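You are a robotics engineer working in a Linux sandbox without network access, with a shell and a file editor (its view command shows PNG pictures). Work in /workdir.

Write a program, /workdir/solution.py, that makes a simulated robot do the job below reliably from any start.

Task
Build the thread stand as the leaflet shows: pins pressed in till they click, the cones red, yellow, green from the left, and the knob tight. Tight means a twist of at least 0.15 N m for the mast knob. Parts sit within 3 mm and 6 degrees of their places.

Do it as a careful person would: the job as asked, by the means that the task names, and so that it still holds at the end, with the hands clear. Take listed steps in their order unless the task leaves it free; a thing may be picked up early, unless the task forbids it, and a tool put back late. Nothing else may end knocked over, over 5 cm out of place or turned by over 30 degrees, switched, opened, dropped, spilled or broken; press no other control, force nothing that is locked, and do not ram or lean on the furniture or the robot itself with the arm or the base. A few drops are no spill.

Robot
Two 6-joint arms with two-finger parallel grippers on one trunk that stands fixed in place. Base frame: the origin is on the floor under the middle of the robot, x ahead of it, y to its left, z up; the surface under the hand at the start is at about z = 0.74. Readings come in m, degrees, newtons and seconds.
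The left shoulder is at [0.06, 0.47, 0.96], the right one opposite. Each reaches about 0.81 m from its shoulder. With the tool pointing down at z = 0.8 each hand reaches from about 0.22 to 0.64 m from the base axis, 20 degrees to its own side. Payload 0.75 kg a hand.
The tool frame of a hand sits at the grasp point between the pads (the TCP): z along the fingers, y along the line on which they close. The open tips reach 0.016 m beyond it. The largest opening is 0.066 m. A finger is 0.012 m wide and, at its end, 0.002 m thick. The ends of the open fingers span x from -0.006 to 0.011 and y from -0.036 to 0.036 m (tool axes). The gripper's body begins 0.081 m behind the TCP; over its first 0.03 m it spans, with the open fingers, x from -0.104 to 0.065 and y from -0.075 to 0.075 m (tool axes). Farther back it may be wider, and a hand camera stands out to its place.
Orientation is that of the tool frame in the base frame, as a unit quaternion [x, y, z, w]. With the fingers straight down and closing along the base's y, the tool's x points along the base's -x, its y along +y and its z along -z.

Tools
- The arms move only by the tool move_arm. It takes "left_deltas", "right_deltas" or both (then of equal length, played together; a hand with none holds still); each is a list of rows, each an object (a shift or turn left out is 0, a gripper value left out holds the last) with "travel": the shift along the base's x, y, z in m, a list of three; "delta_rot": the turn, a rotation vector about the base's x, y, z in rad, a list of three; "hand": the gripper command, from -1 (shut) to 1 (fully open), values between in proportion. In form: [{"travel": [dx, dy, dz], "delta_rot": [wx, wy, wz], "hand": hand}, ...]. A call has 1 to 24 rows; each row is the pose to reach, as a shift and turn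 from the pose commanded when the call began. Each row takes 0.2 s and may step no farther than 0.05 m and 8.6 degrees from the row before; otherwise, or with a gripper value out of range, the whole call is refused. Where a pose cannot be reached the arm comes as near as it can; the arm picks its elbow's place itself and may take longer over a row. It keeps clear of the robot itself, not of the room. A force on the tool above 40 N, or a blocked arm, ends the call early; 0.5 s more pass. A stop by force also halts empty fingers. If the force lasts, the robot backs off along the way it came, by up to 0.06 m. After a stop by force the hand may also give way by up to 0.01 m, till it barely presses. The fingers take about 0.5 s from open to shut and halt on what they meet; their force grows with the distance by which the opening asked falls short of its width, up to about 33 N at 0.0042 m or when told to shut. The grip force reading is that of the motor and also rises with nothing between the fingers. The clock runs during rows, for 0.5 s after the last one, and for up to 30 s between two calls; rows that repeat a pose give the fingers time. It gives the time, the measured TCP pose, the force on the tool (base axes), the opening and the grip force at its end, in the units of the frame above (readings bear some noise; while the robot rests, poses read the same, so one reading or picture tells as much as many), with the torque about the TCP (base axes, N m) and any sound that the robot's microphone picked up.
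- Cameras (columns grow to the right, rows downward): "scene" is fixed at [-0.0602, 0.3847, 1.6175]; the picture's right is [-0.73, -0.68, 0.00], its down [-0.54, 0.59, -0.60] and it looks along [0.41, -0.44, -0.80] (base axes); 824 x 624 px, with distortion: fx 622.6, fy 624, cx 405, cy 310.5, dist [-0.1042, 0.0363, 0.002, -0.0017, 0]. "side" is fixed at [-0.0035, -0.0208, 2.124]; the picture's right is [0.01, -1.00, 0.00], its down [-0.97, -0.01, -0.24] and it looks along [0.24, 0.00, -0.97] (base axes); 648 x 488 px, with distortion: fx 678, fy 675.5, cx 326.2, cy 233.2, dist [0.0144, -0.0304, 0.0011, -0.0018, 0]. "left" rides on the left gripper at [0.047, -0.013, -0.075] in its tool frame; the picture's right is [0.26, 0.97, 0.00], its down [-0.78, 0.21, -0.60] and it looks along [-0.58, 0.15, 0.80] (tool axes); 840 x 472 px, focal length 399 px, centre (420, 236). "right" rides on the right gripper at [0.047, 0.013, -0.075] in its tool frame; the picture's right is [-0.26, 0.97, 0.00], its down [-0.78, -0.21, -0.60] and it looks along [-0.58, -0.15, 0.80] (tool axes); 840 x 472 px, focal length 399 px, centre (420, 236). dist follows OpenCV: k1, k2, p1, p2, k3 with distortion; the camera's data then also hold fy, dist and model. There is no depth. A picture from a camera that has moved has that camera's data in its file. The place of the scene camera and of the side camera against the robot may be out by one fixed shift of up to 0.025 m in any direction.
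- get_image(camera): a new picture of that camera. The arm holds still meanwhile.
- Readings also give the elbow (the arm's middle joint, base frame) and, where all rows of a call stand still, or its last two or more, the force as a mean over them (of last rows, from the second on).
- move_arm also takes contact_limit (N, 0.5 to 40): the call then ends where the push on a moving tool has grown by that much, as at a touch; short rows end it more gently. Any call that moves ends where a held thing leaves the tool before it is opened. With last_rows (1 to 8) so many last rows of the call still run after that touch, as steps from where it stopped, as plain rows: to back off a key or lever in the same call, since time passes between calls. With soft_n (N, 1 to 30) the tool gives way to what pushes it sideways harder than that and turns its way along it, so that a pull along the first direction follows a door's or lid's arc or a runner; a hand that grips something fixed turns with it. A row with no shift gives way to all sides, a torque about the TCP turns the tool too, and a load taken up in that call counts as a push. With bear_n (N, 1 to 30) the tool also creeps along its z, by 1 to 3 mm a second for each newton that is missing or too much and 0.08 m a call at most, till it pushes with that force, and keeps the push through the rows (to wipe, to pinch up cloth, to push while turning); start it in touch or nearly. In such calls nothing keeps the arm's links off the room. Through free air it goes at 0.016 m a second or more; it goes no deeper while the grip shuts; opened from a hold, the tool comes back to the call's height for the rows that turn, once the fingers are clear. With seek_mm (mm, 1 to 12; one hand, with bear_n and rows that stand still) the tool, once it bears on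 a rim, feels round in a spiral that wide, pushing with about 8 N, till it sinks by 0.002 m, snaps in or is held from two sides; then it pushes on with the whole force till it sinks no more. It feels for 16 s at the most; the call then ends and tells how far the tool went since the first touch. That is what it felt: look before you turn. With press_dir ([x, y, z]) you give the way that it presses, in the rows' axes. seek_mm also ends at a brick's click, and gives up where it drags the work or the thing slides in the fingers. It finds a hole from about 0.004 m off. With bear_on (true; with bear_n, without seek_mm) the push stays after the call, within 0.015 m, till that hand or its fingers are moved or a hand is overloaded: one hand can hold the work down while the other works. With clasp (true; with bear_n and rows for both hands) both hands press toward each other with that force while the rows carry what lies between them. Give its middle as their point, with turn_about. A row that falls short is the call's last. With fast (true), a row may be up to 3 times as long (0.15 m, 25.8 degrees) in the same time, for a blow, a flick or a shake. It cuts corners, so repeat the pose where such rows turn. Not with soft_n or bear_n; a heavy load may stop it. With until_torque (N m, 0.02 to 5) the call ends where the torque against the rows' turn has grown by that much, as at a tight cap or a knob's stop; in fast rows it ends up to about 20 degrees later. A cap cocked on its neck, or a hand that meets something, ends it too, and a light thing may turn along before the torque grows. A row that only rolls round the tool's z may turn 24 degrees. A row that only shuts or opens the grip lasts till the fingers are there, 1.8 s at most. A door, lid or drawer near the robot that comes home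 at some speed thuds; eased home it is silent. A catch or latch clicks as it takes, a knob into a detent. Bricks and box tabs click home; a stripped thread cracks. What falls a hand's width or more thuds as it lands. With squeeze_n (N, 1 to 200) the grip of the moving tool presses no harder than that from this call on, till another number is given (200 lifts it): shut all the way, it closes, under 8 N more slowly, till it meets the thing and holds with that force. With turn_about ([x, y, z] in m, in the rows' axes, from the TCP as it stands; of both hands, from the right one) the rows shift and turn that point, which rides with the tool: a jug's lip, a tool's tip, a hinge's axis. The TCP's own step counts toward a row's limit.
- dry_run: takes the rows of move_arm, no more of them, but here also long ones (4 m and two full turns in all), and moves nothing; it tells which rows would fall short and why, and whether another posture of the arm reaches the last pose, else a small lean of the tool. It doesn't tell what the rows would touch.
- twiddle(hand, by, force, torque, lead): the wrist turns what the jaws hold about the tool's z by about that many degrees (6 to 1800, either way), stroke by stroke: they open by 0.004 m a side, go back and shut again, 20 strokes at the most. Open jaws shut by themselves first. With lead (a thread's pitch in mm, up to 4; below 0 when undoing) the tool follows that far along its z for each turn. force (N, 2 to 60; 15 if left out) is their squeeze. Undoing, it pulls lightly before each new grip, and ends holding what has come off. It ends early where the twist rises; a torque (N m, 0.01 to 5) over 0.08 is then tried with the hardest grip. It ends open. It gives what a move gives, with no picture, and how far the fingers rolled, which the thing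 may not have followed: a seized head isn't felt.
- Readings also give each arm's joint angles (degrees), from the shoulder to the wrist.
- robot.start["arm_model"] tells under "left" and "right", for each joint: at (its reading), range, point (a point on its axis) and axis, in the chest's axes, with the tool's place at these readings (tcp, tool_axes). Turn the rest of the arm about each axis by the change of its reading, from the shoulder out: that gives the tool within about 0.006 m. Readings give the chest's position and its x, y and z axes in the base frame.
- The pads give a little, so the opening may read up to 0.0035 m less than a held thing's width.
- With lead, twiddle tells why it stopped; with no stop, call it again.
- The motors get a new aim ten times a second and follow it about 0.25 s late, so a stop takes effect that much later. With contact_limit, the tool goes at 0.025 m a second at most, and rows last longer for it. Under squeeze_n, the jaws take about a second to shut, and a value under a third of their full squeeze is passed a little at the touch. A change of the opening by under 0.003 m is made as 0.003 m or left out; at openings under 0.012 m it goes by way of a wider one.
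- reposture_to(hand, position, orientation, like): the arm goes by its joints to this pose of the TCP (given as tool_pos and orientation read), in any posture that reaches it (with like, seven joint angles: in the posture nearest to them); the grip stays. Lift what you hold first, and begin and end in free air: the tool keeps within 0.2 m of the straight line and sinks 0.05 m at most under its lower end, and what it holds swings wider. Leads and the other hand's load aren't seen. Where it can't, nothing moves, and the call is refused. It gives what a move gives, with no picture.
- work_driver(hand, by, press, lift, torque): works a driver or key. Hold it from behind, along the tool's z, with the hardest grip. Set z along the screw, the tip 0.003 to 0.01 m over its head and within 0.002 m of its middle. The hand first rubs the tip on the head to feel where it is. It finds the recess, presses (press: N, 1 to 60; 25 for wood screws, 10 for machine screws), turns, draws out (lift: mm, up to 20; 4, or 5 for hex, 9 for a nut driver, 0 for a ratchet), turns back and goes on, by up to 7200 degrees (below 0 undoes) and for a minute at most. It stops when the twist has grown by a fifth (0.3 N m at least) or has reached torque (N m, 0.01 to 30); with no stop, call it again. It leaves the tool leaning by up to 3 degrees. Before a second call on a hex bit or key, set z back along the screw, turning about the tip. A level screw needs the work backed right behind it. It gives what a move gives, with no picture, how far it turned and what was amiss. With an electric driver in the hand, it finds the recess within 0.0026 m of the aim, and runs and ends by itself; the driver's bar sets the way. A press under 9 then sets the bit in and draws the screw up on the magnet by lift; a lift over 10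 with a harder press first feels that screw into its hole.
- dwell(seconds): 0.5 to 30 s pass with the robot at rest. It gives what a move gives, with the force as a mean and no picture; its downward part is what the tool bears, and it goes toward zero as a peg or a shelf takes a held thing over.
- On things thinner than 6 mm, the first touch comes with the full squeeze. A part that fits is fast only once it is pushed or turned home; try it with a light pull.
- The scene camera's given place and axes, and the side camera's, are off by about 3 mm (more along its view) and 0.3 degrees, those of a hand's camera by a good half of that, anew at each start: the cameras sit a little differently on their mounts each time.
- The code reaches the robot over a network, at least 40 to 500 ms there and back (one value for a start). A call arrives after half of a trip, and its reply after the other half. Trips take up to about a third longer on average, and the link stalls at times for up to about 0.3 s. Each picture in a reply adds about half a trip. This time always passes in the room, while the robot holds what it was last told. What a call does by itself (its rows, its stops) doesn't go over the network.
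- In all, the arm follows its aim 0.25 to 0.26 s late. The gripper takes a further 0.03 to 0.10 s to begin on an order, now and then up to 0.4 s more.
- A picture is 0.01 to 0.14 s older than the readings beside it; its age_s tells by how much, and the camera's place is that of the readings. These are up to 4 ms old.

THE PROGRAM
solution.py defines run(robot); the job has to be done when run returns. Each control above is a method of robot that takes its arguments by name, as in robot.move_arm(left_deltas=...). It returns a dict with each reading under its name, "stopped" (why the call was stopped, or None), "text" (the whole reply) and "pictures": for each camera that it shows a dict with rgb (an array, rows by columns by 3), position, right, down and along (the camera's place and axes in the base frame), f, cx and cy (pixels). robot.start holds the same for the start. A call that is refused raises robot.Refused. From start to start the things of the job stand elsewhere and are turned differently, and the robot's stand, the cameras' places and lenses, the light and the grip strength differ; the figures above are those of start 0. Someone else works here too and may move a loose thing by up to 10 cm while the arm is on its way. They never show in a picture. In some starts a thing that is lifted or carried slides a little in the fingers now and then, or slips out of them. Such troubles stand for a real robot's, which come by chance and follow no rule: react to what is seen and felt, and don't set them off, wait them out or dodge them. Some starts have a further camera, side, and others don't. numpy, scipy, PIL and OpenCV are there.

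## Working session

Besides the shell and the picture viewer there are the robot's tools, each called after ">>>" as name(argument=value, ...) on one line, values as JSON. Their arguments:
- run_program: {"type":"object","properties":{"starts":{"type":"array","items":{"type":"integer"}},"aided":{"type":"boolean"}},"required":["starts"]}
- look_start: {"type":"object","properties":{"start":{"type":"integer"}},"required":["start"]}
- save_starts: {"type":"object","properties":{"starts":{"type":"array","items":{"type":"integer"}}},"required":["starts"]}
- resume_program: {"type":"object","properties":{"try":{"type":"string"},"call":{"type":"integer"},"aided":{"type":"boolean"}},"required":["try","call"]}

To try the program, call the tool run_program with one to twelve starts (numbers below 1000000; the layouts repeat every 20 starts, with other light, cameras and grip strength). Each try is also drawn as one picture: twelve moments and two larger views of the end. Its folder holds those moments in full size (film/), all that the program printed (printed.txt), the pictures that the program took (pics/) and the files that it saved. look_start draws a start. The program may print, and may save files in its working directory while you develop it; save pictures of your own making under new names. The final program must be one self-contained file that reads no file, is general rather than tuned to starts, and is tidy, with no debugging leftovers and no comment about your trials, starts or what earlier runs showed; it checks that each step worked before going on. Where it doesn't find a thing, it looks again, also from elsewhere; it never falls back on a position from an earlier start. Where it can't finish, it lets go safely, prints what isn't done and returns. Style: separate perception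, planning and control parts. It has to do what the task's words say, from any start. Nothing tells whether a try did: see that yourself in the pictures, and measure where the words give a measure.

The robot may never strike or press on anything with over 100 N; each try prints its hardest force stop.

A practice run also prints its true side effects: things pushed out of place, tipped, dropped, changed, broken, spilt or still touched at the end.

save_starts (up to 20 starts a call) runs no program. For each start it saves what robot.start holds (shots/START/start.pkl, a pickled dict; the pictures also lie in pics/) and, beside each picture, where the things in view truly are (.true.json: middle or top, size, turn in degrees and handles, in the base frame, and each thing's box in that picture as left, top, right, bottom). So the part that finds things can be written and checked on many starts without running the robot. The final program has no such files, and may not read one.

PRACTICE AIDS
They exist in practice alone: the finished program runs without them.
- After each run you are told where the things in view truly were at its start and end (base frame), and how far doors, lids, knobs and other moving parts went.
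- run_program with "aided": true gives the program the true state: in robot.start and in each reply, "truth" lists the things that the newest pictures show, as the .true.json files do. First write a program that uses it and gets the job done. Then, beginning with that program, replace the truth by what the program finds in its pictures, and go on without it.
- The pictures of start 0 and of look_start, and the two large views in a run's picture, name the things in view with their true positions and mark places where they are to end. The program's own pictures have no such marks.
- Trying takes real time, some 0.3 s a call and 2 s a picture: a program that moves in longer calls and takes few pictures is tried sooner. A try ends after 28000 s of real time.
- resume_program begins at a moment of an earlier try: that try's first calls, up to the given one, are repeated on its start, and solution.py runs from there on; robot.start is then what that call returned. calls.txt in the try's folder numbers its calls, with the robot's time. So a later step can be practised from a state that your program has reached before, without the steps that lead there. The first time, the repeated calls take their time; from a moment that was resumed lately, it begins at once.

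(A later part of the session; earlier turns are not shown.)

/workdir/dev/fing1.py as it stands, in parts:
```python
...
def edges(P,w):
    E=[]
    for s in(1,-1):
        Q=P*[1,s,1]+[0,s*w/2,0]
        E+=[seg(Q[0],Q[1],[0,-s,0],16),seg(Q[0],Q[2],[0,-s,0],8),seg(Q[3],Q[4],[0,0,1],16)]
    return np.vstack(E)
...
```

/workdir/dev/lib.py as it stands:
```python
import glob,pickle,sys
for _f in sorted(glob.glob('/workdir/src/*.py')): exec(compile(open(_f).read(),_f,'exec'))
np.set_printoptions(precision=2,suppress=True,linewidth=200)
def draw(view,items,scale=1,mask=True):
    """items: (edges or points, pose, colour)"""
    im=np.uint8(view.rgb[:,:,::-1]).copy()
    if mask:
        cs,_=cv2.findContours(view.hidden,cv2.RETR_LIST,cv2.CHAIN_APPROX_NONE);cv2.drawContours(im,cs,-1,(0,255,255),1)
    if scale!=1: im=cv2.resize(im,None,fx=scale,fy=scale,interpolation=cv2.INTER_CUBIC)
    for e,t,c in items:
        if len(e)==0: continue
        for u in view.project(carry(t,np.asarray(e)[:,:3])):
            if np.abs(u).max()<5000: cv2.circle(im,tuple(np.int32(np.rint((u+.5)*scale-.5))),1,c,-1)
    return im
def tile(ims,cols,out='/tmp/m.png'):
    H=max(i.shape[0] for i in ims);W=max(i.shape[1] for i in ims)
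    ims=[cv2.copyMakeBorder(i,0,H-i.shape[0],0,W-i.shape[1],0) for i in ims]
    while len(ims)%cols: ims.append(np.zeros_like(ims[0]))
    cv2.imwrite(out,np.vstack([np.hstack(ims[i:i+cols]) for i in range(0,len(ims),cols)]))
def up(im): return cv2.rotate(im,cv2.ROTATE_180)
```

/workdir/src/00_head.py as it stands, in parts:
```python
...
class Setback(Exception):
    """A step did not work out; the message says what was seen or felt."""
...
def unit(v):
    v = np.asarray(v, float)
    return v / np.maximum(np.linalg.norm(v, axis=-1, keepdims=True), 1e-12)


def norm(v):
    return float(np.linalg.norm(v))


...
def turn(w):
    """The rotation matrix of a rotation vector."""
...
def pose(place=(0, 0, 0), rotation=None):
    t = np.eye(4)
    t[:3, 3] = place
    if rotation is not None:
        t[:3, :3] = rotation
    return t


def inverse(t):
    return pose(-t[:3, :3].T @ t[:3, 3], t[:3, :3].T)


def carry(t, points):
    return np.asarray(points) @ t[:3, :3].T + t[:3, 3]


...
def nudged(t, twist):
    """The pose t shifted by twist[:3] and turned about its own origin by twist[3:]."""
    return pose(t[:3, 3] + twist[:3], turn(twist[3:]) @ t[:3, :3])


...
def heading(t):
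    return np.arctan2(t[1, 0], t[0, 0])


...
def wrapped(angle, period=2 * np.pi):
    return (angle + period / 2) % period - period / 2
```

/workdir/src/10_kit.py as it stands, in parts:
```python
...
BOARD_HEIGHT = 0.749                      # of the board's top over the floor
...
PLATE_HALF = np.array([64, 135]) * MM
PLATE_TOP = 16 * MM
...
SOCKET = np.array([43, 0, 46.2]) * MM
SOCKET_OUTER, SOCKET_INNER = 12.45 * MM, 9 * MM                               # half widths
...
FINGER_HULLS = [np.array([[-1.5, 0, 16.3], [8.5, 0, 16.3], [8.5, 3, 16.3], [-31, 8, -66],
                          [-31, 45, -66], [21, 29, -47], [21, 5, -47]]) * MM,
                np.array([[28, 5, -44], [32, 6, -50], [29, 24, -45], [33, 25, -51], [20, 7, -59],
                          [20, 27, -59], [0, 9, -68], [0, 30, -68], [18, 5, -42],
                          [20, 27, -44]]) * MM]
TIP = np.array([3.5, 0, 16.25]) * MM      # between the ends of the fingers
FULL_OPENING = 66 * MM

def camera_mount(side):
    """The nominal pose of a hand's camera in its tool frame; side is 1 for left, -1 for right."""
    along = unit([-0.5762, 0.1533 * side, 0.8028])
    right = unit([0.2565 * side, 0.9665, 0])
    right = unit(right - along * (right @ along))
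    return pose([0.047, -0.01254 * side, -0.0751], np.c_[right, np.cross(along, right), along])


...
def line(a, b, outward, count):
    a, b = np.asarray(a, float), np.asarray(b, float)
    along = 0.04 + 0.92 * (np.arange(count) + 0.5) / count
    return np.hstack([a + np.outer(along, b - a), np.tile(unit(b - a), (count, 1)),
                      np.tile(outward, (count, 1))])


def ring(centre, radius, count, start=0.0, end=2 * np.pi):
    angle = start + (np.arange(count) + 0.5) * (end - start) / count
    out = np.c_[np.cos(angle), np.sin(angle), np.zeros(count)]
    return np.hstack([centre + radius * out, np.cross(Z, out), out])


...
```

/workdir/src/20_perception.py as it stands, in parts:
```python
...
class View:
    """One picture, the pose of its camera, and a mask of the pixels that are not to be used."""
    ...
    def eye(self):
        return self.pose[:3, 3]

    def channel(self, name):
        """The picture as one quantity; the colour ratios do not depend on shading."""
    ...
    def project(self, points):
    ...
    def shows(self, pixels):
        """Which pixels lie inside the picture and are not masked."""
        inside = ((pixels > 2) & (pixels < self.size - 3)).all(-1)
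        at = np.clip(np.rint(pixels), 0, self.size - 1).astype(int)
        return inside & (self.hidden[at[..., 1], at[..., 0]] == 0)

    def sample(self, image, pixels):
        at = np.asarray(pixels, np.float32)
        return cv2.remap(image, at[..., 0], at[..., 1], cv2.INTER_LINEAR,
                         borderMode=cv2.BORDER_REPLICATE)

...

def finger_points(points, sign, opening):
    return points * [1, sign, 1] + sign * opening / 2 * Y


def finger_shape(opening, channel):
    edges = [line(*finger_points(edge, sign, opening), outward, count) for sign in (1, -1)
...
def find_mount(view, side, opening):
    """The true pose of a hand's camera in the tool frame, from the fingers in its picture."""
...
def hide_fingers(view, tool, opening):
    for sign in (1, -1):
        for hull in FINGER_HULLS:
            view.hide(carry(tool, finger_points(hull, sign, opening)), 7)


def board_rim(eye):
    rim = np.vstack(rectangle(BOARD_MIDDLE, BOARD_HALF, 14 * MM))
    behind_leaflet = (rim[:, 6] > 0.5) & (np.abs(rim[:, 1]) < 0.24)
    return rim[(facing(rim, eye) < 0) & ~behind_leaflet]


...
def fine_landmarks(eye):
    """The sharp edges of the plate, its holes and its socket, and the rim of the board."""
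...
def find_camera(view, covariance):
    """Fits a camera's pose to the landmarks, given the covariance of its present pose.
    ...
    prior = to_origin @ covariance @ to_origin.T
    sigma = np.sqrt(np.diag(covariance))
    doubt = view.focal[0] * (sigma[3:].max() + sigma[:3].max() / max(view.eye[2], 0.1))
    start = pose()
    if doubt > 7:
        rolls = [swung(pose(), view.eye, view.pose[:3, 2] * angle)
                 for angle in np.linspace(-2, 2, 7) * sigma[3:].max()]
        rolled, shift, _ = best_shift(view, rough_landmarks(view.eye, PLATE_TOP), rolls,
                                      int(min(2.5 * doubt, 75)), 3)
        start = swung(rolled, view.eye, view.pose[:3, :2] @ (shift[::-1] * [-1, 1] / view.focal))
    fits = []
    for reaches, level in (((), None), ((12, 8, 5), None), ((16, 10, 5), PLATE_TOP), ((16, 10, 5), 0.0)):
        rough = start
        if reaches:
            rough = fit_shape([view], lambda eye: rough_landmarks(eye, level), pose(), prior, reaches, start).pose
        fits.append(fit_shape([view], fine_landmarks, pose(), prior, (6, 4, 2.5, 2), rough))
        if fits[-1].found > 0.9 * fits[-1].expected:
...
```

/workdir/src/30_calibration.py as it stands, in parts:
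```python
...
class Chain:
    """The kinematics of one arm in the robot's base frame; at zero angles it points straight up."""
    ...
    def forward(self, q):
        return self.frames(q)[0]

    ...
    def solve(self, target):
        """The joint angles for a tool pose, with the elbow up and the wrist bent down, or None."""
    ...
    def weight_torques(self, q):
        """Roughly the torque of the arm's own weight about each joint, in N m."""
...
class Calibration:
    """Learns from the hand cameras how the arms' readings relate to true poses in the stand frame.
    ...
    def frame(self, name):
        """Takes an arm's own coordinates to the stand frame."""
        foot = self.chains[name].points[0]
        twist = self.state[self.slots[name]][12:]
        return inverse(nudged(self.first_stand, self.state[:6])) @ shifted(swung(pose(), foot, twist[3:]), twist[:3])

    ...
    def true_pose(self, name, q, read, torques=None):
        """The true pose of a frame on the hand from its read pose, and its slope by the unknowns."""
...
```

```bash
cd /workdir; cat > src/40_planning.py <<'E'


# ==================================================================================================
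# Planning: postures, clear paths and places to look from
# ==================================================================================================

DOWN = np.diag([-1.0, 1.0, -1.0])


def attitude(bearing, tilt):
    """The tool's rotation with the fingers leaning by `tilt` from straight down toward `bearing`."""
    return turn(Z * bearing) @ turn(-Y * tilt) @ DOWN


def tool_at(point, rotation, tool_point):
    """The tool pose that brings a point of the tool frame to a point in the room."""
    return pose(point - rotation @ tool_point, rotation)


def clearance(points, solids):
    """The least distance from some points to some solids; below zero where they overlap."""
    least = 1.0
    for solid in solids:
        local = np.abs(carry(inverse(solid.pose), points))
        if solid.is_round:
            local[:, 0], local[:, 1] = np.hypot(local[:, 0], local[:, 1]), 0
        over = local - solid.half
        least = min(least, (np.linalg.norm(np.maximum(over, 0), axis=1) + np.minimum(over.max(1), 0)).min())
    return least


class Arm:
    """An arm as the planner knows it: read joint angles against true poses in the stand frame."""

    LOWEST = np.radians([-120, -80, 37, -110, 15, -168])
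    HIGHEST = np.radians([120, 65, 150, 110, 120, 168])

    def __init__(self, name, calibration):
        self.name, self.calibration, self.chain = name, calibration, calibration.chains[name]

    @property
    def shoulder(self):
        return carry(self.calibration.frame(self.name), self.chain.points[1])

    @property
    def mount(self):
        return self.calibration.mounts[self.name]

    def bend(self, q):
        return self.calibration.bend(self.name, self.chain.weight_torques(q))

    def tool(self, q):
        return self.calibration.frame(self.name) @ self.chain.forward(q + self.bend(q))

    def joints(self, tool, slack=0.0):
        """The joint angles for a tool pose, or None if they lie outside the working range."""
        q = self.chain.solve(inverse(self.calibration.frame(self.name)) @ tool)
        if q is None or (q < self.LOWEST - 0.2).any() or (q > self.HIGHEST + 0.2).any():
            return None
        q = q - self.bend(q)
        return q if ((q > self.LOWEST - slack) & (q < self.HIGHEST + slack)).all() else None

    def strain(self, q):
        """Grows from 0 toward 1 for each joint that nears the end of its working range."""
        room = np.minimum(q - self.LOWEST, self.HIGHEST - q) / np.radians([10, 10, 14, 50, 25, 40])
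        return (np.maximum(1 - room, 0) ** 2).sum()

    def outward(self, point):
        """The bearing from the shoulder to a point."""
        return np.arctan2(*(point - self.shoulder)[1::-1])


def straight_path(arm, start, goal, pivot=(0, 0, 0)):
    """Joint angles that take a point of the tool along a straight line, or None."""
    start, goal = start @ pose(pivot), goal @ pose(pivot)
    twist = gap(goal, start)
    count = int(2 + norm(twist[:3]) / (8 * MM) + norm(twist[3:]) / (4 * DEG))
    path = [arm.joints(nudged(start, part * twist) @ inverse(pose(pivot)), 5 * DEG)
            for part in np.linspace(0, 1, count)]
    return None if any(q is None for q in path) else np.array(path)


def clear_path(arm, start, goal, points, solids, margin=14 * MM):
    """Joint angles that take the points of a hand from one posture to another past the solids.

    The arm lifts and draws in on the way as far as it has to. Near the two ends the path may be
    as tight as they are themselves.
    """
    def room(q):
        return clearance(carry(arm.tool(q), points), solids)

    parts = np.linspace(0, 1, 25)
    ease = np.clip(np.minimum(parts, 1 - parts) / 0.2, 0, 1)
    allowed = np.where(parts < 0.5, min(room(start), margin), min(room(goal), margin)) - 2 * MM
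    allowed = allowed + ease * (margin - allowed)
    for lift, draw in np.radians([(0, 0), (4, 0), (8, 0), (14, 0), (22, 0), (22, 25), (32, 0), (32, 30), (45, 30)]):
        along = np.clip((parts - 0.12) / 0.76, 0, 1) if lift else parts
        detour = np.array([0, -lift - draw, draw, 0, lift, 0])
        path = np.clip(start + np.outer(along, goal - start) + np.outer(ease, detour),
                       arm.LOWEST - 6 * DEG, arm.HIGHEST + 6 * DEG)
        if all(room(q) > least for q, least in zip(path[1:-1], allowed[1:-1])):
            return path
    return None


Vantage = namedtuple("Vantage", "q tool eye")


def vantages(arm, point, distance, points, solids, tilts=(-30, -15, 0, 15, 30, 45)):
    """Clear postures from which the hand's camera sees a point between the open fingers."""
    camera = arm.mount[:3, 3]
    sight = camera + distance * unit(TIP - camera)
    found = []
    for bearing in arm.outward(point) + np.radians(np.arange(-120, 121, 20)):
        for tilt in np.radians(tilts):
            tool = tool_at(point, attitude(bearing, tilt), sight)
            q = arm.joints(tool)
            if q is not None and clearance(carry(tool, points), solids) > 20 * MM:
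                found.append(Vantage(q, tool, carry(tool, camera)))
    return found


def in_sight(eye, targets, solids):
    """The share of some points to which the line of sight is free."""
    parts = np.linspace(0.03, 0.9, 30)[:, None]
    return np.mean([clearance(target + parts * (eye - target), solids) > 2 * MM for target in targets])
E
cat > src/50_control.py <<'E'


# ==================================================================================================
# Control
# ==================================================================================================

class Link:
    """Makes the calls to the robot and keeps its latest readings."""

    def __init__(self, robot):
        self.robot, self.reading = robot, robot.start

    def call(self, tool, **arguments):
        try:
            self.reading = getattr(self.robot, tool)(**arguments)
        except self.robot.Refused as refusal:
            raise Setback(f"the robot refused a call: {refusal}") from refusal
        return self.reading

    def picture(self, camera):
        return self.robot.get_image(camera=camera)["pictures"][camera]


class Hand:
    """Moves one arm. Its joints trail their commands by a play that depends on the way they last
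    turned, so the commands lead by as much, and what is left is taken out by the readings."""

    PLAY = np.radians([0.15, 0.2, 0.27, 0.2, 0.2, 0.12])
    PLAY_BY_LOAD = np.radians([0, 0.1, 0, 0, 0, 0])       # for each N m
    SAG_BY_LOAD = np.radians([0, 0.09, 0.05, 0, 0, 0])

    def __init__(self, link, arm):
        self.link, self.arm, self.name, self.chain = link, arm, arm.name, arm.chain
        self.play = np.zeros(6)
        self.aim = self.chain.forward(self.command(self.q, self.play))
        self.load = None                  # the part in the fingers

    @property
    def q(self):
        """The joint angles, refined by the tool's place, which is read more finely."""
        q = np.radians(self.link.reading[f"{self.name}_joint angles"])[JOINTS]
        slope = self.chain.slope(q)[:3]
        miss = self.link.reading[f"{self.name}_tool_pos"] - self.chain.forward(q)[:3, 3]
        return q + slope.T @ np.linalg.solve(slope @ slope.T + 0.03 * np.eye(3), miss)

    @property
    def tool(self):
        return self.arm.tool(self.q)

    @property
    def opening(self):
        return self.link.reading[f"{self.name}_width"]

    def band(self, q):
        return self.PLAY + self.PLAY_BY_LOAD * np.abs(self.chain.weight_torques(q))

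    def command(self, q, play):
        return q + self.band(q) * play - self.SAG_BY_LOAD * self.chain.weight_torques(q)

    def send(self, poses, **options):
        """Plays commanded poses as rows, and returns why the robot stopped, if it did."""
        for first in range(0, len(poses), 24):
            batch = poses[first:first + 24]
            twists = [gap(t, self.aim) for t in batch]
            rows = [{"travel": twist[:3].tolist(), "delta_rot": twist[3:].tolist()} for twist in twists]
            stopped = self.link.call("move_arm", **{f"{self.name}_deltas": rows}, **options)["stopped"]
            self.aim = batch[-1]
            if stopped:
                return stopped
        return None

    def timed(self, path, step):
        """Resamples a joint path into rows of about `step`, with a gentle start and end."""
        tools = [self.chain.forward(q) for q in path]
        twists = np.array([gap(b, a) for a, b in zip(tools, tools[1:])])
        lengths = np.maximum(np.linalg.norm(twists[:, :3], axis=1), 0.28 * np.linalg.norm(twists[:, 3:], axis=1))
        run = np.r_[0, np.cumsum(lengths + 1e-9)]
        count = int(np.ceil(run[-1] / step + (2 if run[-1] > step else 0)))
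        pace = np.cumsum([min(i + 1, count - i, 3) for i in range(count)])
        return np.array([np.interp(run[-1] * pace / pace[-1], run, angles) for angles in np.transpose(path)]).T

    def follow(self, path, step=30 * MM, touching=False, reversal=1.0, **options):
        """Runs through a joint path from the present posture, and returns why it stopped, if it did."""
        last, poses = self.q, [self.aim]
        for q in self.timed([last, *path], step):
            way = np.where(np.abs(q - last) > 0.004 * DEG, np.sign(q - last), self.play)
            self.play = np.where(way * self.play < 0, reversal * way, way)
            twist = gap(self.chain.forward(self.command(q, self.play)), poses[-1])
            pieces = int(1 + max(norm(twist[:3]) / 0.048, norm(twist[3:]) / (8.4 * DEG)))
            poses += [nudged(poses[-1], twist * (i + 1) / pieces) for i in range(pieces)]
            last = q
        stopped = self.send(poses[1:] + poses[-1:], **options)
        if stopped:
            self.play = np.zeros(6)
        if stopped or not touching:
            self.aim = self.chain.forward(self.command(self.q, self.play))
        return stopped

    def move(self, path, step=30 * MM, **options):
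        """Follows a path on which nothing should stop the arm."""
        if path is None:
            raise Setback(f"the {self.name} arm has no way to its goal")
        stopped = self.follow(path, step, **options)
        if stopped:
            raise Setback(f"the {self.name} arm was stopped: {stopped}")

    def glide(self, goal, step=12 * MM, **options):
        """Moves the tool along a straight line."""
        self.move(straight_path(self.arm, self.tool, goal), step, **options)

    def settle(self, goal, point=TIP, tolerance=(0.3, 0.3, 1.5, 0.6, 0.6, 1.0)):
        """Trims the posture till a point of the tool is at its goal, within millimetres and degrees.

        A joint that has to turn back does so unsurely, so the others take its share if they can.
        """
        scale = np.r_[np.full(3, MM), np.full(3, DEG)] * tolerance
        for _ in range(6):
            q = self.q
            miss = gap(goal @ pose(point), self.tool @ pose(point)) / scale
            if np.abs(miss).max() < 1:
                return
            to_stand = np.kron(np.eye(2), self.arm.calibration.frame(self.name)[:3, :3])
            slope, band = to_stand @ self.chain.slope(q, point) / scale[:, None], self.band(q)
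            options = []
            for subset in range(1, 64):
                used = slope * ((subset >> np.arange(6)) & 1)
                change = np.linalg.solve(used.T @ used + np.eye(6) / (3 * DEG) ** 2, used.T @ miss)
                doubt = 0.01 * DEG + 0.15 * np.abs(change) + 0.15 * band * np.abs(np.sign(change) - self.play)
                options.append((norm(miss - slope @ change) ** 2 + norm(used * doubt) ** 2, change))
            self.move([q + min(options, key=lambda option: option[0])[1]], reversal=0.7)

    def set_fingers(self, opening, **options):
        row = {"hand": float(np.clip(2 * opening / FULL_OPENING - 1, -1, 1))}
        self.link.call("move_arm", **{f"{self.name}_deltas": [row, row]}, **options)
E
python3 - <<'E'
s=open('/workdir/src/10_kit.py').read()
s=s.replace('''def camera_mount(side):''','''GRIPPER_BOXES = np.array([[[-104, -75, -111], [65, 75, -81]], [[-104, -45, -150], [45, 45, -111]],
                          [[-45, -45, -240], [45, 45, -150]]]) * MM

# A box, or a cylinder about its z axis, by the pose of its middle and its half sizes.
Solid = namedtuple("Solid", "pose half is_round")


def box(low, high, frame=np.eye(4)):
    low, high = np.asarray(low, float), np.asarray(high, float)
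    return Solid(frame @ pose((low + high) / 2), (high - low) / 2, False)


def cylinder(radius, bottom, top):
    return Solid(pose(Z * (bottom + top) / 2), np.array([radius, radius, (top - bottom) / 2]), True)


def surface_points(solid, step):
    """Points all over a solid's surface."""
    axes = [np.linspace(-half, half, int(np.ceil(2 * half / step)) + 1) for half in solid.half]
    if solid.is_round:
        points = np.vstack([ring(z * Z, solid.half[0], 12)[:, :3] for z in axes[2]])
    else:
        points = np.stack(np.meshgrid(*axes), -1).reshape(-1, 3)
        points = points[np.isclose(np.abs(points), solid.half).any(1)]
    return carry(solid.pose, points)


def finger_points(points, sign, opening):
    return points * [1, sign, 1] + sign * opening / 2 * Y


def gripper_points(opening):
    """Points all over a gripper, in its tool frame."""
    parts = np.linspace(0, 1, 9)[:, None, None]
    hull = FINGER_HULLS[0]
    finger = np.vstack([((1 - parts) * hull[[0, 1, 2, 2, 0]] + parts * hull[[3, 6, 4, 5, 4]]).reshape(-1, 3),
                        FINGER_HULLS[1]])
    return np.vstack([finger_points(finger, sign, opening) for sign in (1, -1)]
                     + [surface_points(box(*corners), step * MM)
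                        for corners, step in zip(GRIPPER_BOXES, (16, 30, 30))])


def gripper_solids(tool, opening):
    fingers = [box([-33 * MM, -opening / 2 - 45 * MM, -81 * MM], [33 * MM, opening / 2 + 45 * MM, -15 * MM], tool),
               box([-14 * MM, -opening / 2 - 16 * MM, -15 * MM], [15 * MM, opening / 2 + 16 * MM, TIP[2]], tool)]
    return fingers + [box(*corners, tool) for corners in GRIPPER_BOXES]


# What always stands there: the bench, the plate and its socket. The arms also keep out of the
# space behind the board, where the leaflet leans, and of that beside it.
FIXTURES = [box([-0.4, -0.9, -0.2], [0.6, 0.9, 0]),
            box([*-PLATE_HALF, 0], [*PLATE_HALF, PLATE_TOP]),
            box([SOCKET[0] - SOCKET_OUTER, -SOCKET_OUTER, 0], [SOCKET[0] + SOCKET_OUTER, SOCKET_OUTER, SOCKET[2]]),
            box([0, -0.23, 0], [0.2, 0.23, 0.34], pose([0.178, 0, -0.009], turn(Y * 25 * DEG))),
            box([-0.3, 0.425, 0], [0.4, 0.9, 0.13])]


def camera_mount(side):''')
open('/workdir/src/10_kit.py','w').write(s)
s=open('/workdir/src/20_perception.py').read()
s=s.replace('''def finger_points(points, sign, opening):
    return points * [1, sign, 1] + sign * opening / 2 * Y


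''','')
s=s.replace('''int(min(2.5 * doubt, 75)), 3)''','''int(min(2.5 * doubt, 120)), 3 if doubt < 30 else 4)''')
s=s.replace('''def board_rim(eye):''','''def find_plate(view):
    """Roughly the stand's pose in the robot's base frame: a blue rectangle with wood around it."""
    cell = 4 * MM
    x, y = np.meshgrid(np.arange(0.05, 0.85, cell), np.arange(-0.5, 0.5, cell))
    ground = np.stack([x, y, np.full_like(x, BOARD_HEIGHT + PLATE_TOP)], -1)
    pixels = view.project(ground)
    seen = view.shows(pixels)
    blue = view.sample(view.channel("blue"), pixels)
    if seen.mean() < 0.1:
        return None
    blue = np.float32(np.tanh((blue - np.mean(np.percentile(blue[seen], [10, 90]))) / 15) * seen)
    around = np.stack(np.meshgrid(*[np.arange(-48, 49) * cell] * 2), -1)
    results = []
    for yaw in np.radians(np.arange(-24, 25, 4)):
        beyond = (np.abs(around @ turn(Z * yaw)[:2, :2]) - PLATE_HALF).max(-1)
        inside, border = beyond < 0, (beyond > 8 * MM) & (beyond < 40 * MM)
        score = cv2.filter2D(blue, -1, np.float32(inside / inside.sum() - border / border.sum()),
                             borderType=cv2.BORDER_CONSTANT)
        results.append((score.max(), ground.reshape(-1, 3)[score.argmax()], yaw))
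    score, place, yaw = max(results, key=lambda result: result[0])
    return pose(place - PLATE_TOP * Z, turn(Z * yaw)) if score > 0.7 else None


def board_rim(eye):''')
open('/workdir/src/20_perception.py','w').write(s)
E
cat > dev/rec.py <<'E'
"""Development only: records calls, replays them offline, keeps checkpoints."""
import pickle,os,glob,json,time
import numpy as np,cv2
class Refused(Exception): pass
def slim(r):
    r=dict(r)
    if r.get('pictures'): r['pictures']={c:{**p,'rgb':cv2.imencode('.png',p['rgb'],[cv2.IMWRITE_PNG_COMPRESSION,1])[1]} for c,p in r['pictures'].items()}
    return r
def fat(r):
    r=dict(r)
    if r.get('pictures'): r['pictures']={c:{**p,'rgb':cv2.imdecode(p['rgb'],1)} for c,p in r['pictures'].items()}
    return r
class Recorder:
    def __init__(s,robot,first=0):
        s.r=robot;s.start=robot.start;s.Refused=robot.Refused;s.n=first;s.f=open('log.pkl','wb');pickle.dump((first,slim(s.start)),s.f)
    def __getattr__(s,name):
        def call(**a):
            r=getattr(s.r,name)(**a);s.n+=1;pickle.dump((s.n,name,a,slim(r)),s.f);s.f.flush();s.last=r;return r
        return call
def load(run):
    f=open(run+'/log.pkl','rb');first,start=pickle.load(f);L=[]
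    while True:
        try: L.append(pickle.load(f))
        except EOFError: return first,fat(start),L
class End(BaseException): pass
class Replayer:
    Refused=Refused
    def __init__(s,run,at=None):
        first,s.start,s.L=load(run);s.n=first if at is None else at;s.L={c[0]:c for c in s.L}
    def __getattr__(s,name):
        def call(**a):
            s.n+=1
            if s.n not in s.L: raise End('log ends')
            _,nm,b,r=s.L[s.n]
            if nm!=name or a.keys()!=b.keys(): raise End(f'diverged at {s.n}: {name} {list(a)} vs {nm} {list(b)}')
            s.last=fat(r);return s.last
        return call
E
cat > src/70_job.py <<'E'


# ==================================================================================================
# Looking: the cameras at work
# ==================================================================================================

class Workplace:
    """Both hands, and what has been learnt about the arms and the things on the board."""

    REST = np.radians([15, -25, 105, 0, 95, 15])

    def __init__(self, robot):
        self.link = Link(robot)
        chains = {name: Chain(robot.start, name) for name in SIDES}
        mounts = {name: camera_mount(side) for name, side in SIDES.items()}
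        self.calibration = Calibration(chains, mounts, pose([0.4, 0, BOARD_HEIGHT]))
        self.hands = {name: Hand(self.link, Arm(name, self.calibration)) for name in SIDES}
        self.parts = []
        self.unknown = [box([-0.3, -0.5, 0], [0.3, 0.5, 0.12])]       # until the board is surveyed

    def other(self, hand):
        return next(other for other in self.hands.values() if other is not hand)

    def obstacles(self, hand):
        other = self.other(hand)
        return FIXTURES + self.unknown + gripper_solids(other.tool, other.opening)

    def travel(self, hand, q):
        hand.move(clear_path(hand.arm, hand.q, q, gripper_points(hand.opening), self.obstacles(hand)), 40 * MM)

    def rest(self, hand):
        if np.abs(hand.q - self.REST).max() > 8 * DEG:
            self.travel(hand, self.REST)

    def snap(self, hand):
        """A picture from a hand, with the camera's expected pose and that pose's covariance."""
        view = View(self.link.picture(hand.name))
        view.pose, covariance = self.calibration.camera(hand.name, hand.q, view)
        hide_fingers(view, view.pose @ inverse(hand.arm.mount), hand.opening)
        return view, covariance

    def look(self, hand):
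        """A picture from a hand; it refines the calibration if it shows enough of the landmarks."""
        view, covariance = self.snap(hand)
        fit = find_camera(view, covariance)
        view.is_placed = fit.found > max(0.7 * fit.expected, 40)
        if view.is_placed:
            self.calibration.add(hand.name, hand.q, view, fit)
            view.pose = self.calibration.camera(hand.name, hand.q, view)[0]
        return view

    def vantages(self, hand, point, distance, **options):
        return vantages(hand.arm, point, distance, gripper_points(hand.opening), self.obstacles(hand), **options)

    def find_stand(self):
        """Looks over the bench from high up till the base plate shows."""
        for y in (0.05, -0.1, 0.2):
            for hand in self.hands.values():
                self.rest(self.other(hand))
                choice = self.vantages(hand, np.array([0, y * SIDES[hand.name], 0]), 0.33, tilts=(0, 15))
                self.travel(hand, min(choice, key=lambda v: hand.arm.strain(v.q) + norm(v.q[3:6:2]) / 4).q)
                view, _ = self.snap(hand)
                view.pose = self.calibration.first_stand @ view.pose
                stand = find_plate(view)
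                if stand is not None:
                    self.calibration.first_stand = stand
                    return hand
        raise Setback("the base plate is nowhere to be seen")

    def calibrate(self, hand):
        """Looks at the plate from the postures that teach most about the arm's errors."""
        self.rest(self.other(hand))
        choice = [v for distance in (0.24, 0.31) for v in self.vantages(hand, PLATE_TOP * Z, distance)]
        good = 0
        for _ in range(10):
            def merit(v):
                _, slope = self.calibration.true_pose(hand.name, v.q, hand.chain.forward(v.q))
                doubt = np.linalg.slogdet(slope @ self.calibration.covariance @ slope.T + Calibration.SLOP)[1]
                return (doubt if good else -2 * norm(v.q[3:6:2])) - 2 * hand.arm.strain(v.q) - norm(v.q - hand.q) / 2
            best = max(choice, key=merit)
            choice = [v for v in choice if v is not best]
            self.travel(hand, best.q)
            view = self.look(hand)
            good += view.is_placed
            if good == 5:
                return
        raise Setback(f"the {hand.name} camera cannot make out the base plate")

    def begin(self):
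        for hand in self.hands.values():
            mount = find_mount(View(self.link.robot.start["pictures"][hand.name]), SIDES[hand.name], hand.opening)
            if mount is not None:
                self.calibration.mounts[hand.name] = mount
        first = self.find_stand()
        self.calibrate(first)
        self.calibrate(self.other(first))
E
cat > dev/exp.py <<'E'
exec(open('/workdir/dev/lib.py').read())
sys.path.insert(0,'/workdir/dev');import rec,time
MOVES=[]
_f=Hand.follow
def follow(s,path,*a,**k):
    q0,p0,aim0=s.q,s.play.copy(),s.aim
    r=_f(s,path,*a,**k);MOVES.append((s.name,q0,p0,np.array(path[-1]),s.play.copy(),s.q,r));return r
Hand.follow=follow
def run(robot):
    robot=rec.Recorder(robot) if not isinstance(robot,rec.Replayer) else robot
    w=Workplace(robot);t0=time.time();w.begin();views=[]
    w.rest(w.hands['right'])
    for n,sg in SIDES.items():
        h=w.hands[n]
        for p,d,b in (([-.06,.24,.02],.30,0),([.09,.26,.02],.30,0),([-.04,.31,.02],.27,-50),([0.04,.22,.02],.27,50)):
            p=np.array(p)*[1,sg,1];ch=w.vantages(h,p,d,tilts=(-15,0))
            v=min(ch,key=lambda v:h.arm.strain(v.q)+abs(wrapped(heading(v.tool@pose(rotation=DOWN))-(b-15)*sg*DEG))+v.tool[2,0]*-1)
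            w.travel(h,v.q);views.append((n,w.look(h),robot.n))
        w.rest(h)
    cal=w.calibration
    print('placed',[int(v.is_placed) for _,v,_ in views],'stand',nudged(cal.first_stand,cal.state[:6])[:3,3]*1000,'t',round(time.time()-t0),robot.n)
    for n in SIDES: print(n,cal.state[cal.slots[n]][:6]/DEG)
    pickle.dump(([(n,v.pose,v.hidden.astype(bool),k) for n,v,k in views],MOVES),open('views.pkl','wb'))
E
cat > solution.py <<'E'
exec(open('/workdir/dev/exp.py').read())
E
```

```text
(no output)
```

>>> run_program(starts=[0], aided=true)

```text
start 0: the program ran to its end; ended at 84 s after 43 calls; force stops 0; side effects: none; picture: runs/007_start0/film.png
truly, at the start (base frame, m): cone holder middle [0.345, -0.22, 0.764], turned -90.0 degrees; serger cone middle [0.412, 0.172, 0.801], turned -51.0 degrees; cone holder middle [0.383, -0.287, 0.764], turned 86.0 degrees; serger cone middle [0.518, 0.277, 0.801], turned 43.0 degrees; cone holder middle [0.345, -0.36, 0.764], turned -90.0 degrees; serger cone middle [0.29, 0.2, 0.801], turned -90.0 degrees; square mast middle [0.43, -0.288, 0.766], turned 2.0 degrees; thread guide middle [0.509, -0.285, 0.763], turned 90.0 degrees; spool pin middle [0.27, -0.22, 0.795], turned -90.0 degrees; spool pin middle [0.27, -0.28, 0.795], turned -90.0 degrees; spool pin middle [0.27, -0.34, 0.795], turned -90.0 degrees; mast knob middle [0.262, 0.267, 0.757], turned 21.0 degrees; stand base middle [0.372, -0.02, 0.772], turned -90.0 degrees; cone stand board middle [0.38, -0.02, 0.751], turned -90.0 degrees; thread stand leaflet middle [0.625, -0.02, 0.883], turned -90.0 degrees
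truly, at the end (base frame, m): cone holder middle [0.345, -0.22, 0.764], turned -90.0 degrees; serger cone middle [0.412, 0.172, 0.801], turned -51.0 degrees; cone holder middle [0.383, -0.287, 0.764], turned 86.0 degrees; serger cone middle [0.518, 0.277, 0.801], turned 43.0 degrees; cone holder middle [0.345, -0.36, 0.764], turned -90.0 degrees; serger cone middle [0.29, 0.2, 0.801], turned -90.0 degrees; square mast middle [0.43, -0.288, 0.766], turned 2.0 degrees; thread guide middle [0.509, -0.285, 0.763], turned 90.0 degrees; spool pin middle [0.27, -0.22, 0.795], turned -90.0 degrees; spool pin middle [0.27, -0.28, 0.795], turned -90.0 degrees; spool pin middle [0.27, -0.34, 0.795], turned -90.0 degrees; mast knob middle [0.262, 0.267, 0.757], turned 21.0 degrees; orange t-shirt middle [0.371, 0.526, 0.777], its own corners (two of the hem, then the upper outer ends) [[0.375, 0.447, 0.746], [0.367, 0.519, 0.746], [0.469, 0.575, 0.746], [0.294, 0.471, 0.746]], the middle of its top edge [0.394, 0.61, 0.75], 20% lying open; dryer basket middle [0.38, 0.523, 0.785], turned 0.0 degrees
placed [1, 0, 1, 0, 1, 0, 1, 1] stand [375.79 -16.59 748.5 ] t 63 43
left [-0.77 -0.57  0.71  0.05  0.27  0.51]
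right [ 1.86  0.   -0.21 -3.31 -2.08 -1.59]
```

>>> run_program(starts=[1,2,10,11,7], aided=true)

```text
start 1: the program ran to its end; ended at 89 s after 43 calls; force stops 0; side effects: none; picture: runs/008_start1/film.png
truly, at the start (base frame, m): cone holder middle [0.383, -0.179, 0.764], turned 46.0 degrees; serger cone middle [0.377, 0.23, 0.801], turned 69.0 degrees; cone holder middle [0.345, -0.24, 0.764], turned -90.0 degrees; serger cone middle [0.42, 0.357, 0.801], turned -14.0 degrees; cone holder middle [0.345, -0.31, 0.764], turned -90.0 degrees; serger cone middle [0.264, 0.259, 0.801], turned -84.0 degrees; square mast middle [0.43, -0.238, 0.766], turned 0.0 degrees; thread guide middle [0.509, -0.235, 0.763], turned 90.0 degrees; spool pin middle [0.27, -0.17, 0.795], turned -90.0 degrees; spool pin middle [0.27, -0.23, 0.795], turned -90.0 degrees; spool pin middle [0.27, -0.29, 0.795], turned -90.0 degrees; mast knob middle [0.343, 0.333, 0.757], turned 59.0 degrees; stand base middle [0.372, 0.03, 0.772], turned -90.0 degrees; cone stand board middle [0.38, 0.03, 0.751], turned -90.0 degrees; thread stand leaflet middle [0.625, 0.03, 0.883], turned -90.0 degrees
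truly, at the end (base frame, m): cone holder middle [0.383, -0.179, 0.764], turned 46.0 degrees; serger cone middle [0.377, 0.23, 0.801], turned 69.0 degrees; cone holder middle [0.345, -0.24, 0.764], turned -90.0 degrees; serger cone middle [0.42, 0.357, 0.801], turned -14.0 degrees; cone holder middle [0.345, -0.31, 0.764], turned -90.0 degrees; serger cone middle [0.264, 0.259, 0.801], turned -84.0 degrees; square mast middle [0.43, -0.238, 0.766], turned 0.0 degrees; thread guide middle [0.509, -0.235, 0.763], turned 90.0 degrees; spool pin middle [0.27, -0.17, 0.795], turned -90.0 degrees; spool pin middle [0.27, -0.23, 0.795], turned -90.0 degrees; spool pin middle [0.27, -0.29, 0.795], turned -90.0 degrees; mast knob middle [0.343, 0.333, 0.757], turned 59.0 degrees; orange t-shirt middle [0.371, 0.576, 0.777], its own corners (two of the hem, then the upper outer ends) [[0.375, 0.497, 0.746], [0.367, 0.569, 0.746], [0.469, 0.625, 0.746], [0.294, 0.521, 0.746]], the middle of its top edge [0.394, 0.66, 0.75], 20% lying open; dryer basket middle [0.38, 0.573, 0.785], turned 0.0 degrees
placed [1, 1, 1, 0, 1, 0, 1, 0] stand [368.55  27.99 748.36] t 69 43
left [-0.19 -0.32  0.17  1.46  0.42 -4.04]
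right [-0.74 -0.29  0.22  1.3   1.99  0.17]

start 2: the program crashed; ended at 58 s after 34 calls; force stops 0; side effects: none; picture: runs/008_start2/film.png
truly, at the start (base frame, m): cone holder middle [0.382, -0.091, 0.764], turned 100.0 degrees; serger cone middle [0.468, 0.26, 0.801], turned 82.0 degrees; cone holder middle [0.303, -0.29, 0.764], turned 126.0 degrees; serger cone middle [0.485, 0.384, 0.801], turned 158.0 degrees; cone holder middle [0.416, -0.18, 0.764], turned -155.0 degrees; serger cone middle [0.34, 0.3, 0.801], turned -90.0 degrees; square mast middle [0.48, -0.188, 0.766], turned 1.0 degrees; thread guide middle [0.559, -0.185, 0.763], turned 90.0 degrees; spool pin middle [0.32, -0.12, 0.795], turned -90.0 degrees; spool pin middle [0.32, -0.18, 0.795], turned -90.0 degrees; spool pin middle [0.32, -0.24, 0.795], turned -90.0 degrees; mast knob middle [0.396, 0.372, 0.757], turned 105.0 degrees; stand base middle [0.422, 0.08, 0.772], turned -90.0 degrees; cone stand board middle [0.43, 0.08, 0.751], turned -90.0 degrees; thread stand leaflet middle [0.675, 0.08, 0.883], turned -90.0 degrees
truly, at the end (base frame, m): cone holder middle [0.382, -0.091, 0.764], turned 100.0 degrees; serger cone middle [0.468, 0.26, 0.801], turned 82.0 degrees; cone holder middle [0.303, -0.29, 0.764], turned 126.0 degrees; serger cone middle [0.485, 0.384, 0.801], turned 158.0 degrees; cone holder middle [0.416, -0.18, 0.764], turned -155.0 degrees; serger cone middle [0.34, 0.3, 0.801], turned -90.0 degrees; square mast middle [0.48, -0.188, 0.766], turned 1.0 degrees; thread guide middle [0.559, -0.185, 0.763], turned 90.0 degrees; spool pin middle [0.32, -0.12, 0.795], turned -90.0 degrees; spool pin middle [0.32, -0.18, 0.795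], turned -90.0 degrees; spool pin middle [0.32, -0.24, 0.795], turned -90.0 degrees; mast knob middle [0.396, 0.372, 0.757], turned 105.0 degrees; stand base middle [0.422, 0.08, 0.772], turned -90.0 degrees; cone stand board middle [0.43, 0.08, 0.751], turned -90.0 degrees; thread stand leaflet middle [0.675, 0.08, 0.883], turned -90.0 degrees; orange t-shirt middle [0.421, 0.626, 0.777], its own corners (two of the hem, then the upper outer ends) [[0.425, 0.547, 0.746], [0.417, 0.619, 0.746], [0.519, 0.675, 0.746], [0.344, 0.571, 0.746]], the middle of its top edge [0.444, 0.71, 0.75], 20% lying open
Traceback (most recent call last):
  File "<string>", line 11, in run
  File "/workdir/src/70_job.py", line 96, in begin
    self.calibrate(self.other(first))
    ~~~~~~~~~~~~~~^^^^^^^^^^^^^^^^^^^
  File "/workdir/src/70_job.py", line 87, in calibrate
    raise Setback(f"the {hand.name} camera cannot make out the base plate")
<run_path>.Setback: the right camera cannot make out the base plate

start 10: the program ran to its end; ended at 80 s after 44 calls; force stops 0; side effects: none; picture: runs/008_start10/film.png
truly, at the start (base frame, m): cone holder middle [0.422, -0.213, 0.764], turned 138.0 degrees; serger cone middle [0.43, 0.247, 0.801], turned 130.0 degrees; cone holder middle [0.43, -0.277, 0.764], turned -74.0 degrees; serger cone middle [0.52, 0.29, 0.801], turned -90.0 degrees; cone holder middle [0.397, -0.349, 0.764], turned -90.0 degrees; serger cone middle [0.32, 0.192, 0.801], turned -147.0 degrees; square mast middle [0.48, -0.288, 0.766], turned -2.0 degrees; thread guide middle [0.559, -0.285, 0.763], turned 90.0 degrees; spool pin middle [0.32, -0.22, 0.795], turned -90.0 degrees; spool pin middle [0.32, -0.28, 0.795], turned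 -90.0 degrees; spool pin middle [0.32, -0.34, 0.795], turned -90.0 degrees; mast knob middle [0.33, 0.29, 0.757], turned -90.0 degrees; stand base middle [0.422, -0.02, 0.772], turned -90.0 degrees; cone stand board middle [0.43, -0.02, 0.751], turned -90.0 degrees; thread stand leaflet middle [0.675, -0.02, 0.883], turned -90.0 degrees
truly, at the end (base frame, m): cone holder middle [0.422, -0.213, 0.764], turned 138.0 degrees; serger cone middle [0.43, 0.247, 0.801], turned 130.0 degrees; cone holder middle [0.43, -0.277, 0.764], turned -74.0 degrees; serger cone middle [0.52, 0.29, 0.801], turned -90.0 degrees; cone holder middle [0.397, -0.349, 0.764], turned -90.0 degrees; serger cone middle [0.32, 0.192, 0.801], turned -147.0 degrees; square mast middle [0.48, -0.288, 0.766], turned -2.0 degrees; thread guide middle [0.559, -0.285, 0.763], turned 90.0 degrees; spool pin middle [0.32, -0.22, 0.795], turned -90.0 degrees; spool pin middle [0.32, -0.28, 0.795], turned -90.0 degrees; spool pin middle [0.32, -0.34, 0.795], turned -90.0 degrees; mast knob middle [0.33, 0.29, 0.757], turned -90.0 degrees; orange t-shirt middle [0.421, 0.526, 0.777], its own corners (two of the hem, then the upper outer ends) [[0.425, 0.447, 0.746], [0.417, 0.519, 0.746], [0.519, 0.575, 0.746], [0.344, 0.471, 0.746]], the middle of its top edge [0.444, 0.61, 0.75], 20% lying open; dryer basket middle [0.43, 0.523, 0.785], turned 0.0 degrees
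placed [1, 1, 1, 0, 1, 0, 1, 1] stand [421.72 -20.64 748.3 ] t 63 44
left [ 0.57 -0.44  0.51 -1.71 -0.49  0.07]
right [ 0.86 -0.39  0.43 -2.6  -0.31  1.53]

start 11: the program ran to its end; ended at 84 s after 45 calls; force stops 0; side effects: none; picture: runs/008_start11/film.png
truly, at the start (base frame, m): cone holder middle [0.345, -0.12, 0.764], turned -90.0 degrees; serger cone middle [0.419, 0.291, 0.801], turned -167.0 degrees; cone holder middle [0.345, -0.19, 0.764], turned -90.0 degrees; serger cone middle [0.462, 0.405, 0.801], turned -63.0 degrees; cone holder middle [0.315, -0.273, 0.764], turned -100.0 degrees; serger cone middle [0.276, 0.315, 0.801], turned 171.0 degrees; square mast middle [0.43, -0.188, 0.766], turned -1.0 degrees; thread guide middle [0.509, -0.185, 0.763], turned 90.0 degrees; spool pin middle [0.27, -0.12, 0.795], turned -90.0 degrees; spool pin middle [0.27, -0.18, 0.795], turned -90.0 degrees; spool pin middle [0.27, -0.24, 0.795], turned -90.0 degrees; mast knob middle [0.334, 0.401, 0.757], turned 39.0 degrees; stand base middle [0.372, 0.08, 0.772], turned -90.0 degrees; cone stand board middle [0.38, 0.08, 0.751], turned -90.0 degrees; thread stand leaflet middle [0.625, 0.08, 0.883], turned -90.0 degrees
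truly, at the end (base frame, m): cone holder middle [0.345, -0.12, 0.764], turned -90.0 degrees; serger cone middle [0.419, 0.291, 0.801], turned -167.0 degrees; cone holder middle [0.345, -0.19, 0.764], turned -90.0 degrees; serger cone middle [0.462, 0.405, 0.801], turned -63.0 degrees; cone holder middle [0.315, -0.273, 0.764], turned -100.0 degrees; serger cone middle [0.276, 0.315, 0.801], turned 171.0 degrees; square mast middle [0.43, -0.188, 0.766], turned -1.0 degrees; thread guide middle [0.509, -0.185, 0.763], turned 90.0 degrees; spool pin middle [0.27, -0.12, 0.795], turned -90.0 degrees; spool pin middle [0.27, -0.18, 0.795], turned -90.0 degrees; spool pin middle [0.27, -0.24, 0.795], turned -90.0 degrees; mast knob middle [0.334, 0.401, 0.757], turned 39.0 degrees; orange t-shirt middle [0.371, 0.626, 0.777], its own corners (two of the hem, then the upper outer ends) [[0.375, 0.547, 0.746], [0.367, 0.619, 0.746], [0.469, 0.675, 0.746], [0.294, 0.571, 0.746]], the middle of its top edge [0.394, 0.71, 0.75], 20% lying open; dryer basket middle [0.38, 0.623, 0.785], turned 0.0 degrees
placed [1, 0, 1, 0, 1, 0, 1, 0] stand [370.27  78.59 747.83] t 66 45
left [ 0.   -0.03  0.3   0.73 -0.27 -6.13]
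right [-0.1   0.71 -0.61 -0.66  2.84 -1.46]

start 7: the program ran to its end; ended at 80 s after 43 calls; force stops 0; side effects: none; picture: runs/008_start7/film.png
truly, at the start (base frame, m): cone holder middle [0.348, -0.144, 0.764], turned -78.0 degrees; serger cone middle [0.428, 0.256, 0.801], turned 88.0 degrees; cone holder middle [0.38, -0.232, 0.764], turned 9.0 degrees; serger cone middle [0.501, 0.287, 0.801], turned 89.0 degrees; cone holder middle [0.321, -0.329, 0.764], turned -141.0 degrees; serger cone middle [0.321, 0.238, 0.801], turned -105.0 degrees; square mast middle [0.43, -0.238, 0.766], turned 3.0 degrees; thread guide middle [0.509, -0.235, 0.763], turned 90.0 degrees; spool pin middle [0.27, -0.17, 0.795], turned -90.0 degrees; spool pin middle [0.27, -0.23, 0.795], turned -90.0 degrees; spool pin middle [0.27, -0.29, 0.795], turned -90.0 degrees; mast knob middle [0.346, 0.311, 0.757], turned -54.0 degrees; stand base middle [0.372, 0.03, 0.772], turned -90.0 degrees; cone stand board middle [0.38, 0.03, 0.751], turned -90.0 degrees; thread stand leaflet middle [0.627, 0.041, 0.883], turned -90.0 degrees
truly, at the end (base frame, m): cone holder middle [0.348, -0.144, 0.764], turned -78.0 degrees; serger cone middle [0.428, 0.256, 0.801], turned 88.0 degrees; cone holder middle [0.38, -0.232, 0.764], turned 9.0 degrees; serger cone middle [0.501, 0.287, 0.801], turned 89.0 degrees; cone holder middle [0.321, -0.329, 0.764], turned -141.0 degrees; serger cone middle [0.321, 0.238, 0.801], turned -105.0 degrees; square mast middle [0.43, -0.238, 0.766], turned 3.0 degrees; thread guide middle [0.509, -0.235, 0.763], turned 90.0 degrees; spool pin middle [0.27, -0.17, 0.795], turned -90.0 degrees; spool pin middle [0.27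, -0.23, 0.795], turned -90.0 degrees; spool pin middle [0.27, -0.29, 0.795], turned -90.0 degrees; mast knob middle [0.346, 0.311, 0.757], turned -54.0 degrees; orange t-shirt middle [0.371, 0.576, 0.777], its own corners (two of the hem, then the upper outer ends) [[0.375, 0.497, 0.746], [0.367, 0.569, 0.746], [0.469, 0.625, 0.746], [0.294, 0.521, 0.746]], the middle of its top edge [0.394, 0.66, 0.75], 20% lying open; dryer basket middle [0.38, 0.573, 0.785], turned 0.0 degrees
placed [1, 0, 1, 1, 1, 1, 1, 0] stand [376.36  29.23 747.45] t 63 43
left [ 0.24 -0.02  0.37  0.01 -2.21 -3.1 ]
right [-0.74  0.15 -0.14  1.3  -0.32 -0.92]
```

```bash
cd /workdir; cat > dev/rp1.py <<'E'
exec(open('/workdir/dev/exp.py').read())
ims=[];_fc=find_camera
def find_camera(view,cov):
    pred=view.pose;f=_fc(view,cov);a=draw(view,[(fine_landmarks(view.eye)[0].edges,pose(),(0,255,0))]);view.pose=f.pose
    for u in view.project(fine_landmarks(view.eye)[0].edges[:,:3]): cv2.circle(a,tuple(np.int32(np.clip(u,-999,2000))),1,(0,0,255),-1)
    view.pose=pred;g=gap(f.pose,pred);print(len(ims),R.n,f.found,f.expected,g[:3]/MM,g[3:]/DEG,np.sqrt(np.diag(cov))/np.r_[[MM]*3,[DEG]*3]);ims.append(up(a));return f
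R=rec.Replayer(sys.argv[1]);import os;os.chdir('/tmp')
try: run(R)
except (rec.End,Setback) as e: print(e)
tile([ims[int(i)] for i in sys.argv[2:]],2)
E
python3 dev/rp1.py runs/008_start2 5 6 7 8
```

```text
0 5 144 145 [31.82  0.63  7.12] [-0.6   5.27 -0.84] [25.72 25.29 22.82  3.59  3.56  3.69]
1 7 101 102 [ 1.2  -7.74 -2.14] [ 1.35  1.69 -0.46] [1.88 4.46 2.72 0.46 0.66 0.47]
2 9 156 161 [ 0.84 -0.94  1.14] [-0.09 -0.12  0.01] [1.14 0.96 0.75 0.2  0.14 0.17]
3 11 136 145 [-1.75 -0.03 -1.  ] [0.11 0.14 0.01] [0.95 0.58 0.92 0.12 0.15 0.11]
4 13 173 189 [ 0.64 -0.97 -0.04] [ 0.22  0.18 -0.12] [0.62 0.74 0.6  0.12 0.12 0.1 ]
5 16 64 172 [-11.57  21.45   4.62] [ 4.54  5.53 -1.93] [20.41 14.11 22.74  4.11  2.9   3.68]
6 18 94 192 [-39.05   6.36  -0.27] [ 0.65 -0.38 -3.35] [21.95 12.89 25.52  4.11  2.99  3.64]
7 20 56 156 [-28.31   2.38   6.85] [ 2.39  2.15 -2.47] [21.1  14.28 25.19  4.03  3.1   3.64]
8 22 58 164 [-29.8    8.98   6.76] [ 2.63  2.72 -2.13] [19.77 15.3  22.7   3.84  3.26  3.68]
9 24 64 165 [ -9.64   9.37 -12.04] [ 1.36  3.94 -2.88] [21.73 12.97 24.33  4.28  2.67  3.67]
10 26 53 143 [-14.19  18.17 -17.18] [ 2.89  1.39 -1.57] [24.05 11.34 27.32  4.36  2.6   3.64]
11 28 191 199 [-40.23 -18.91  -0.04] [ 0.48 -0.29 -3.44] [20.73 15.86 26.01  3.95  3.2   3.65]
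12 30 127 129 [ 0.39  0.98 -0.75] [-0.21 -0.03 -0.66] [1.1  1.11 0.81 0.32 0.18 0.51]
13 32 206 226 [ 0.56 -0.09  0.7 ] [ 0.01 -0.03  0.09] [1.06 0.73 1.28 0.14 0.18 0.15]
14 34 167 178 [ 0.55  0.38 -0.09] [-0.09  0.04  0.14] [0.59 0.6  0.56 0.11 0.13 0.11]
the right camera cannot make out the base plate
```

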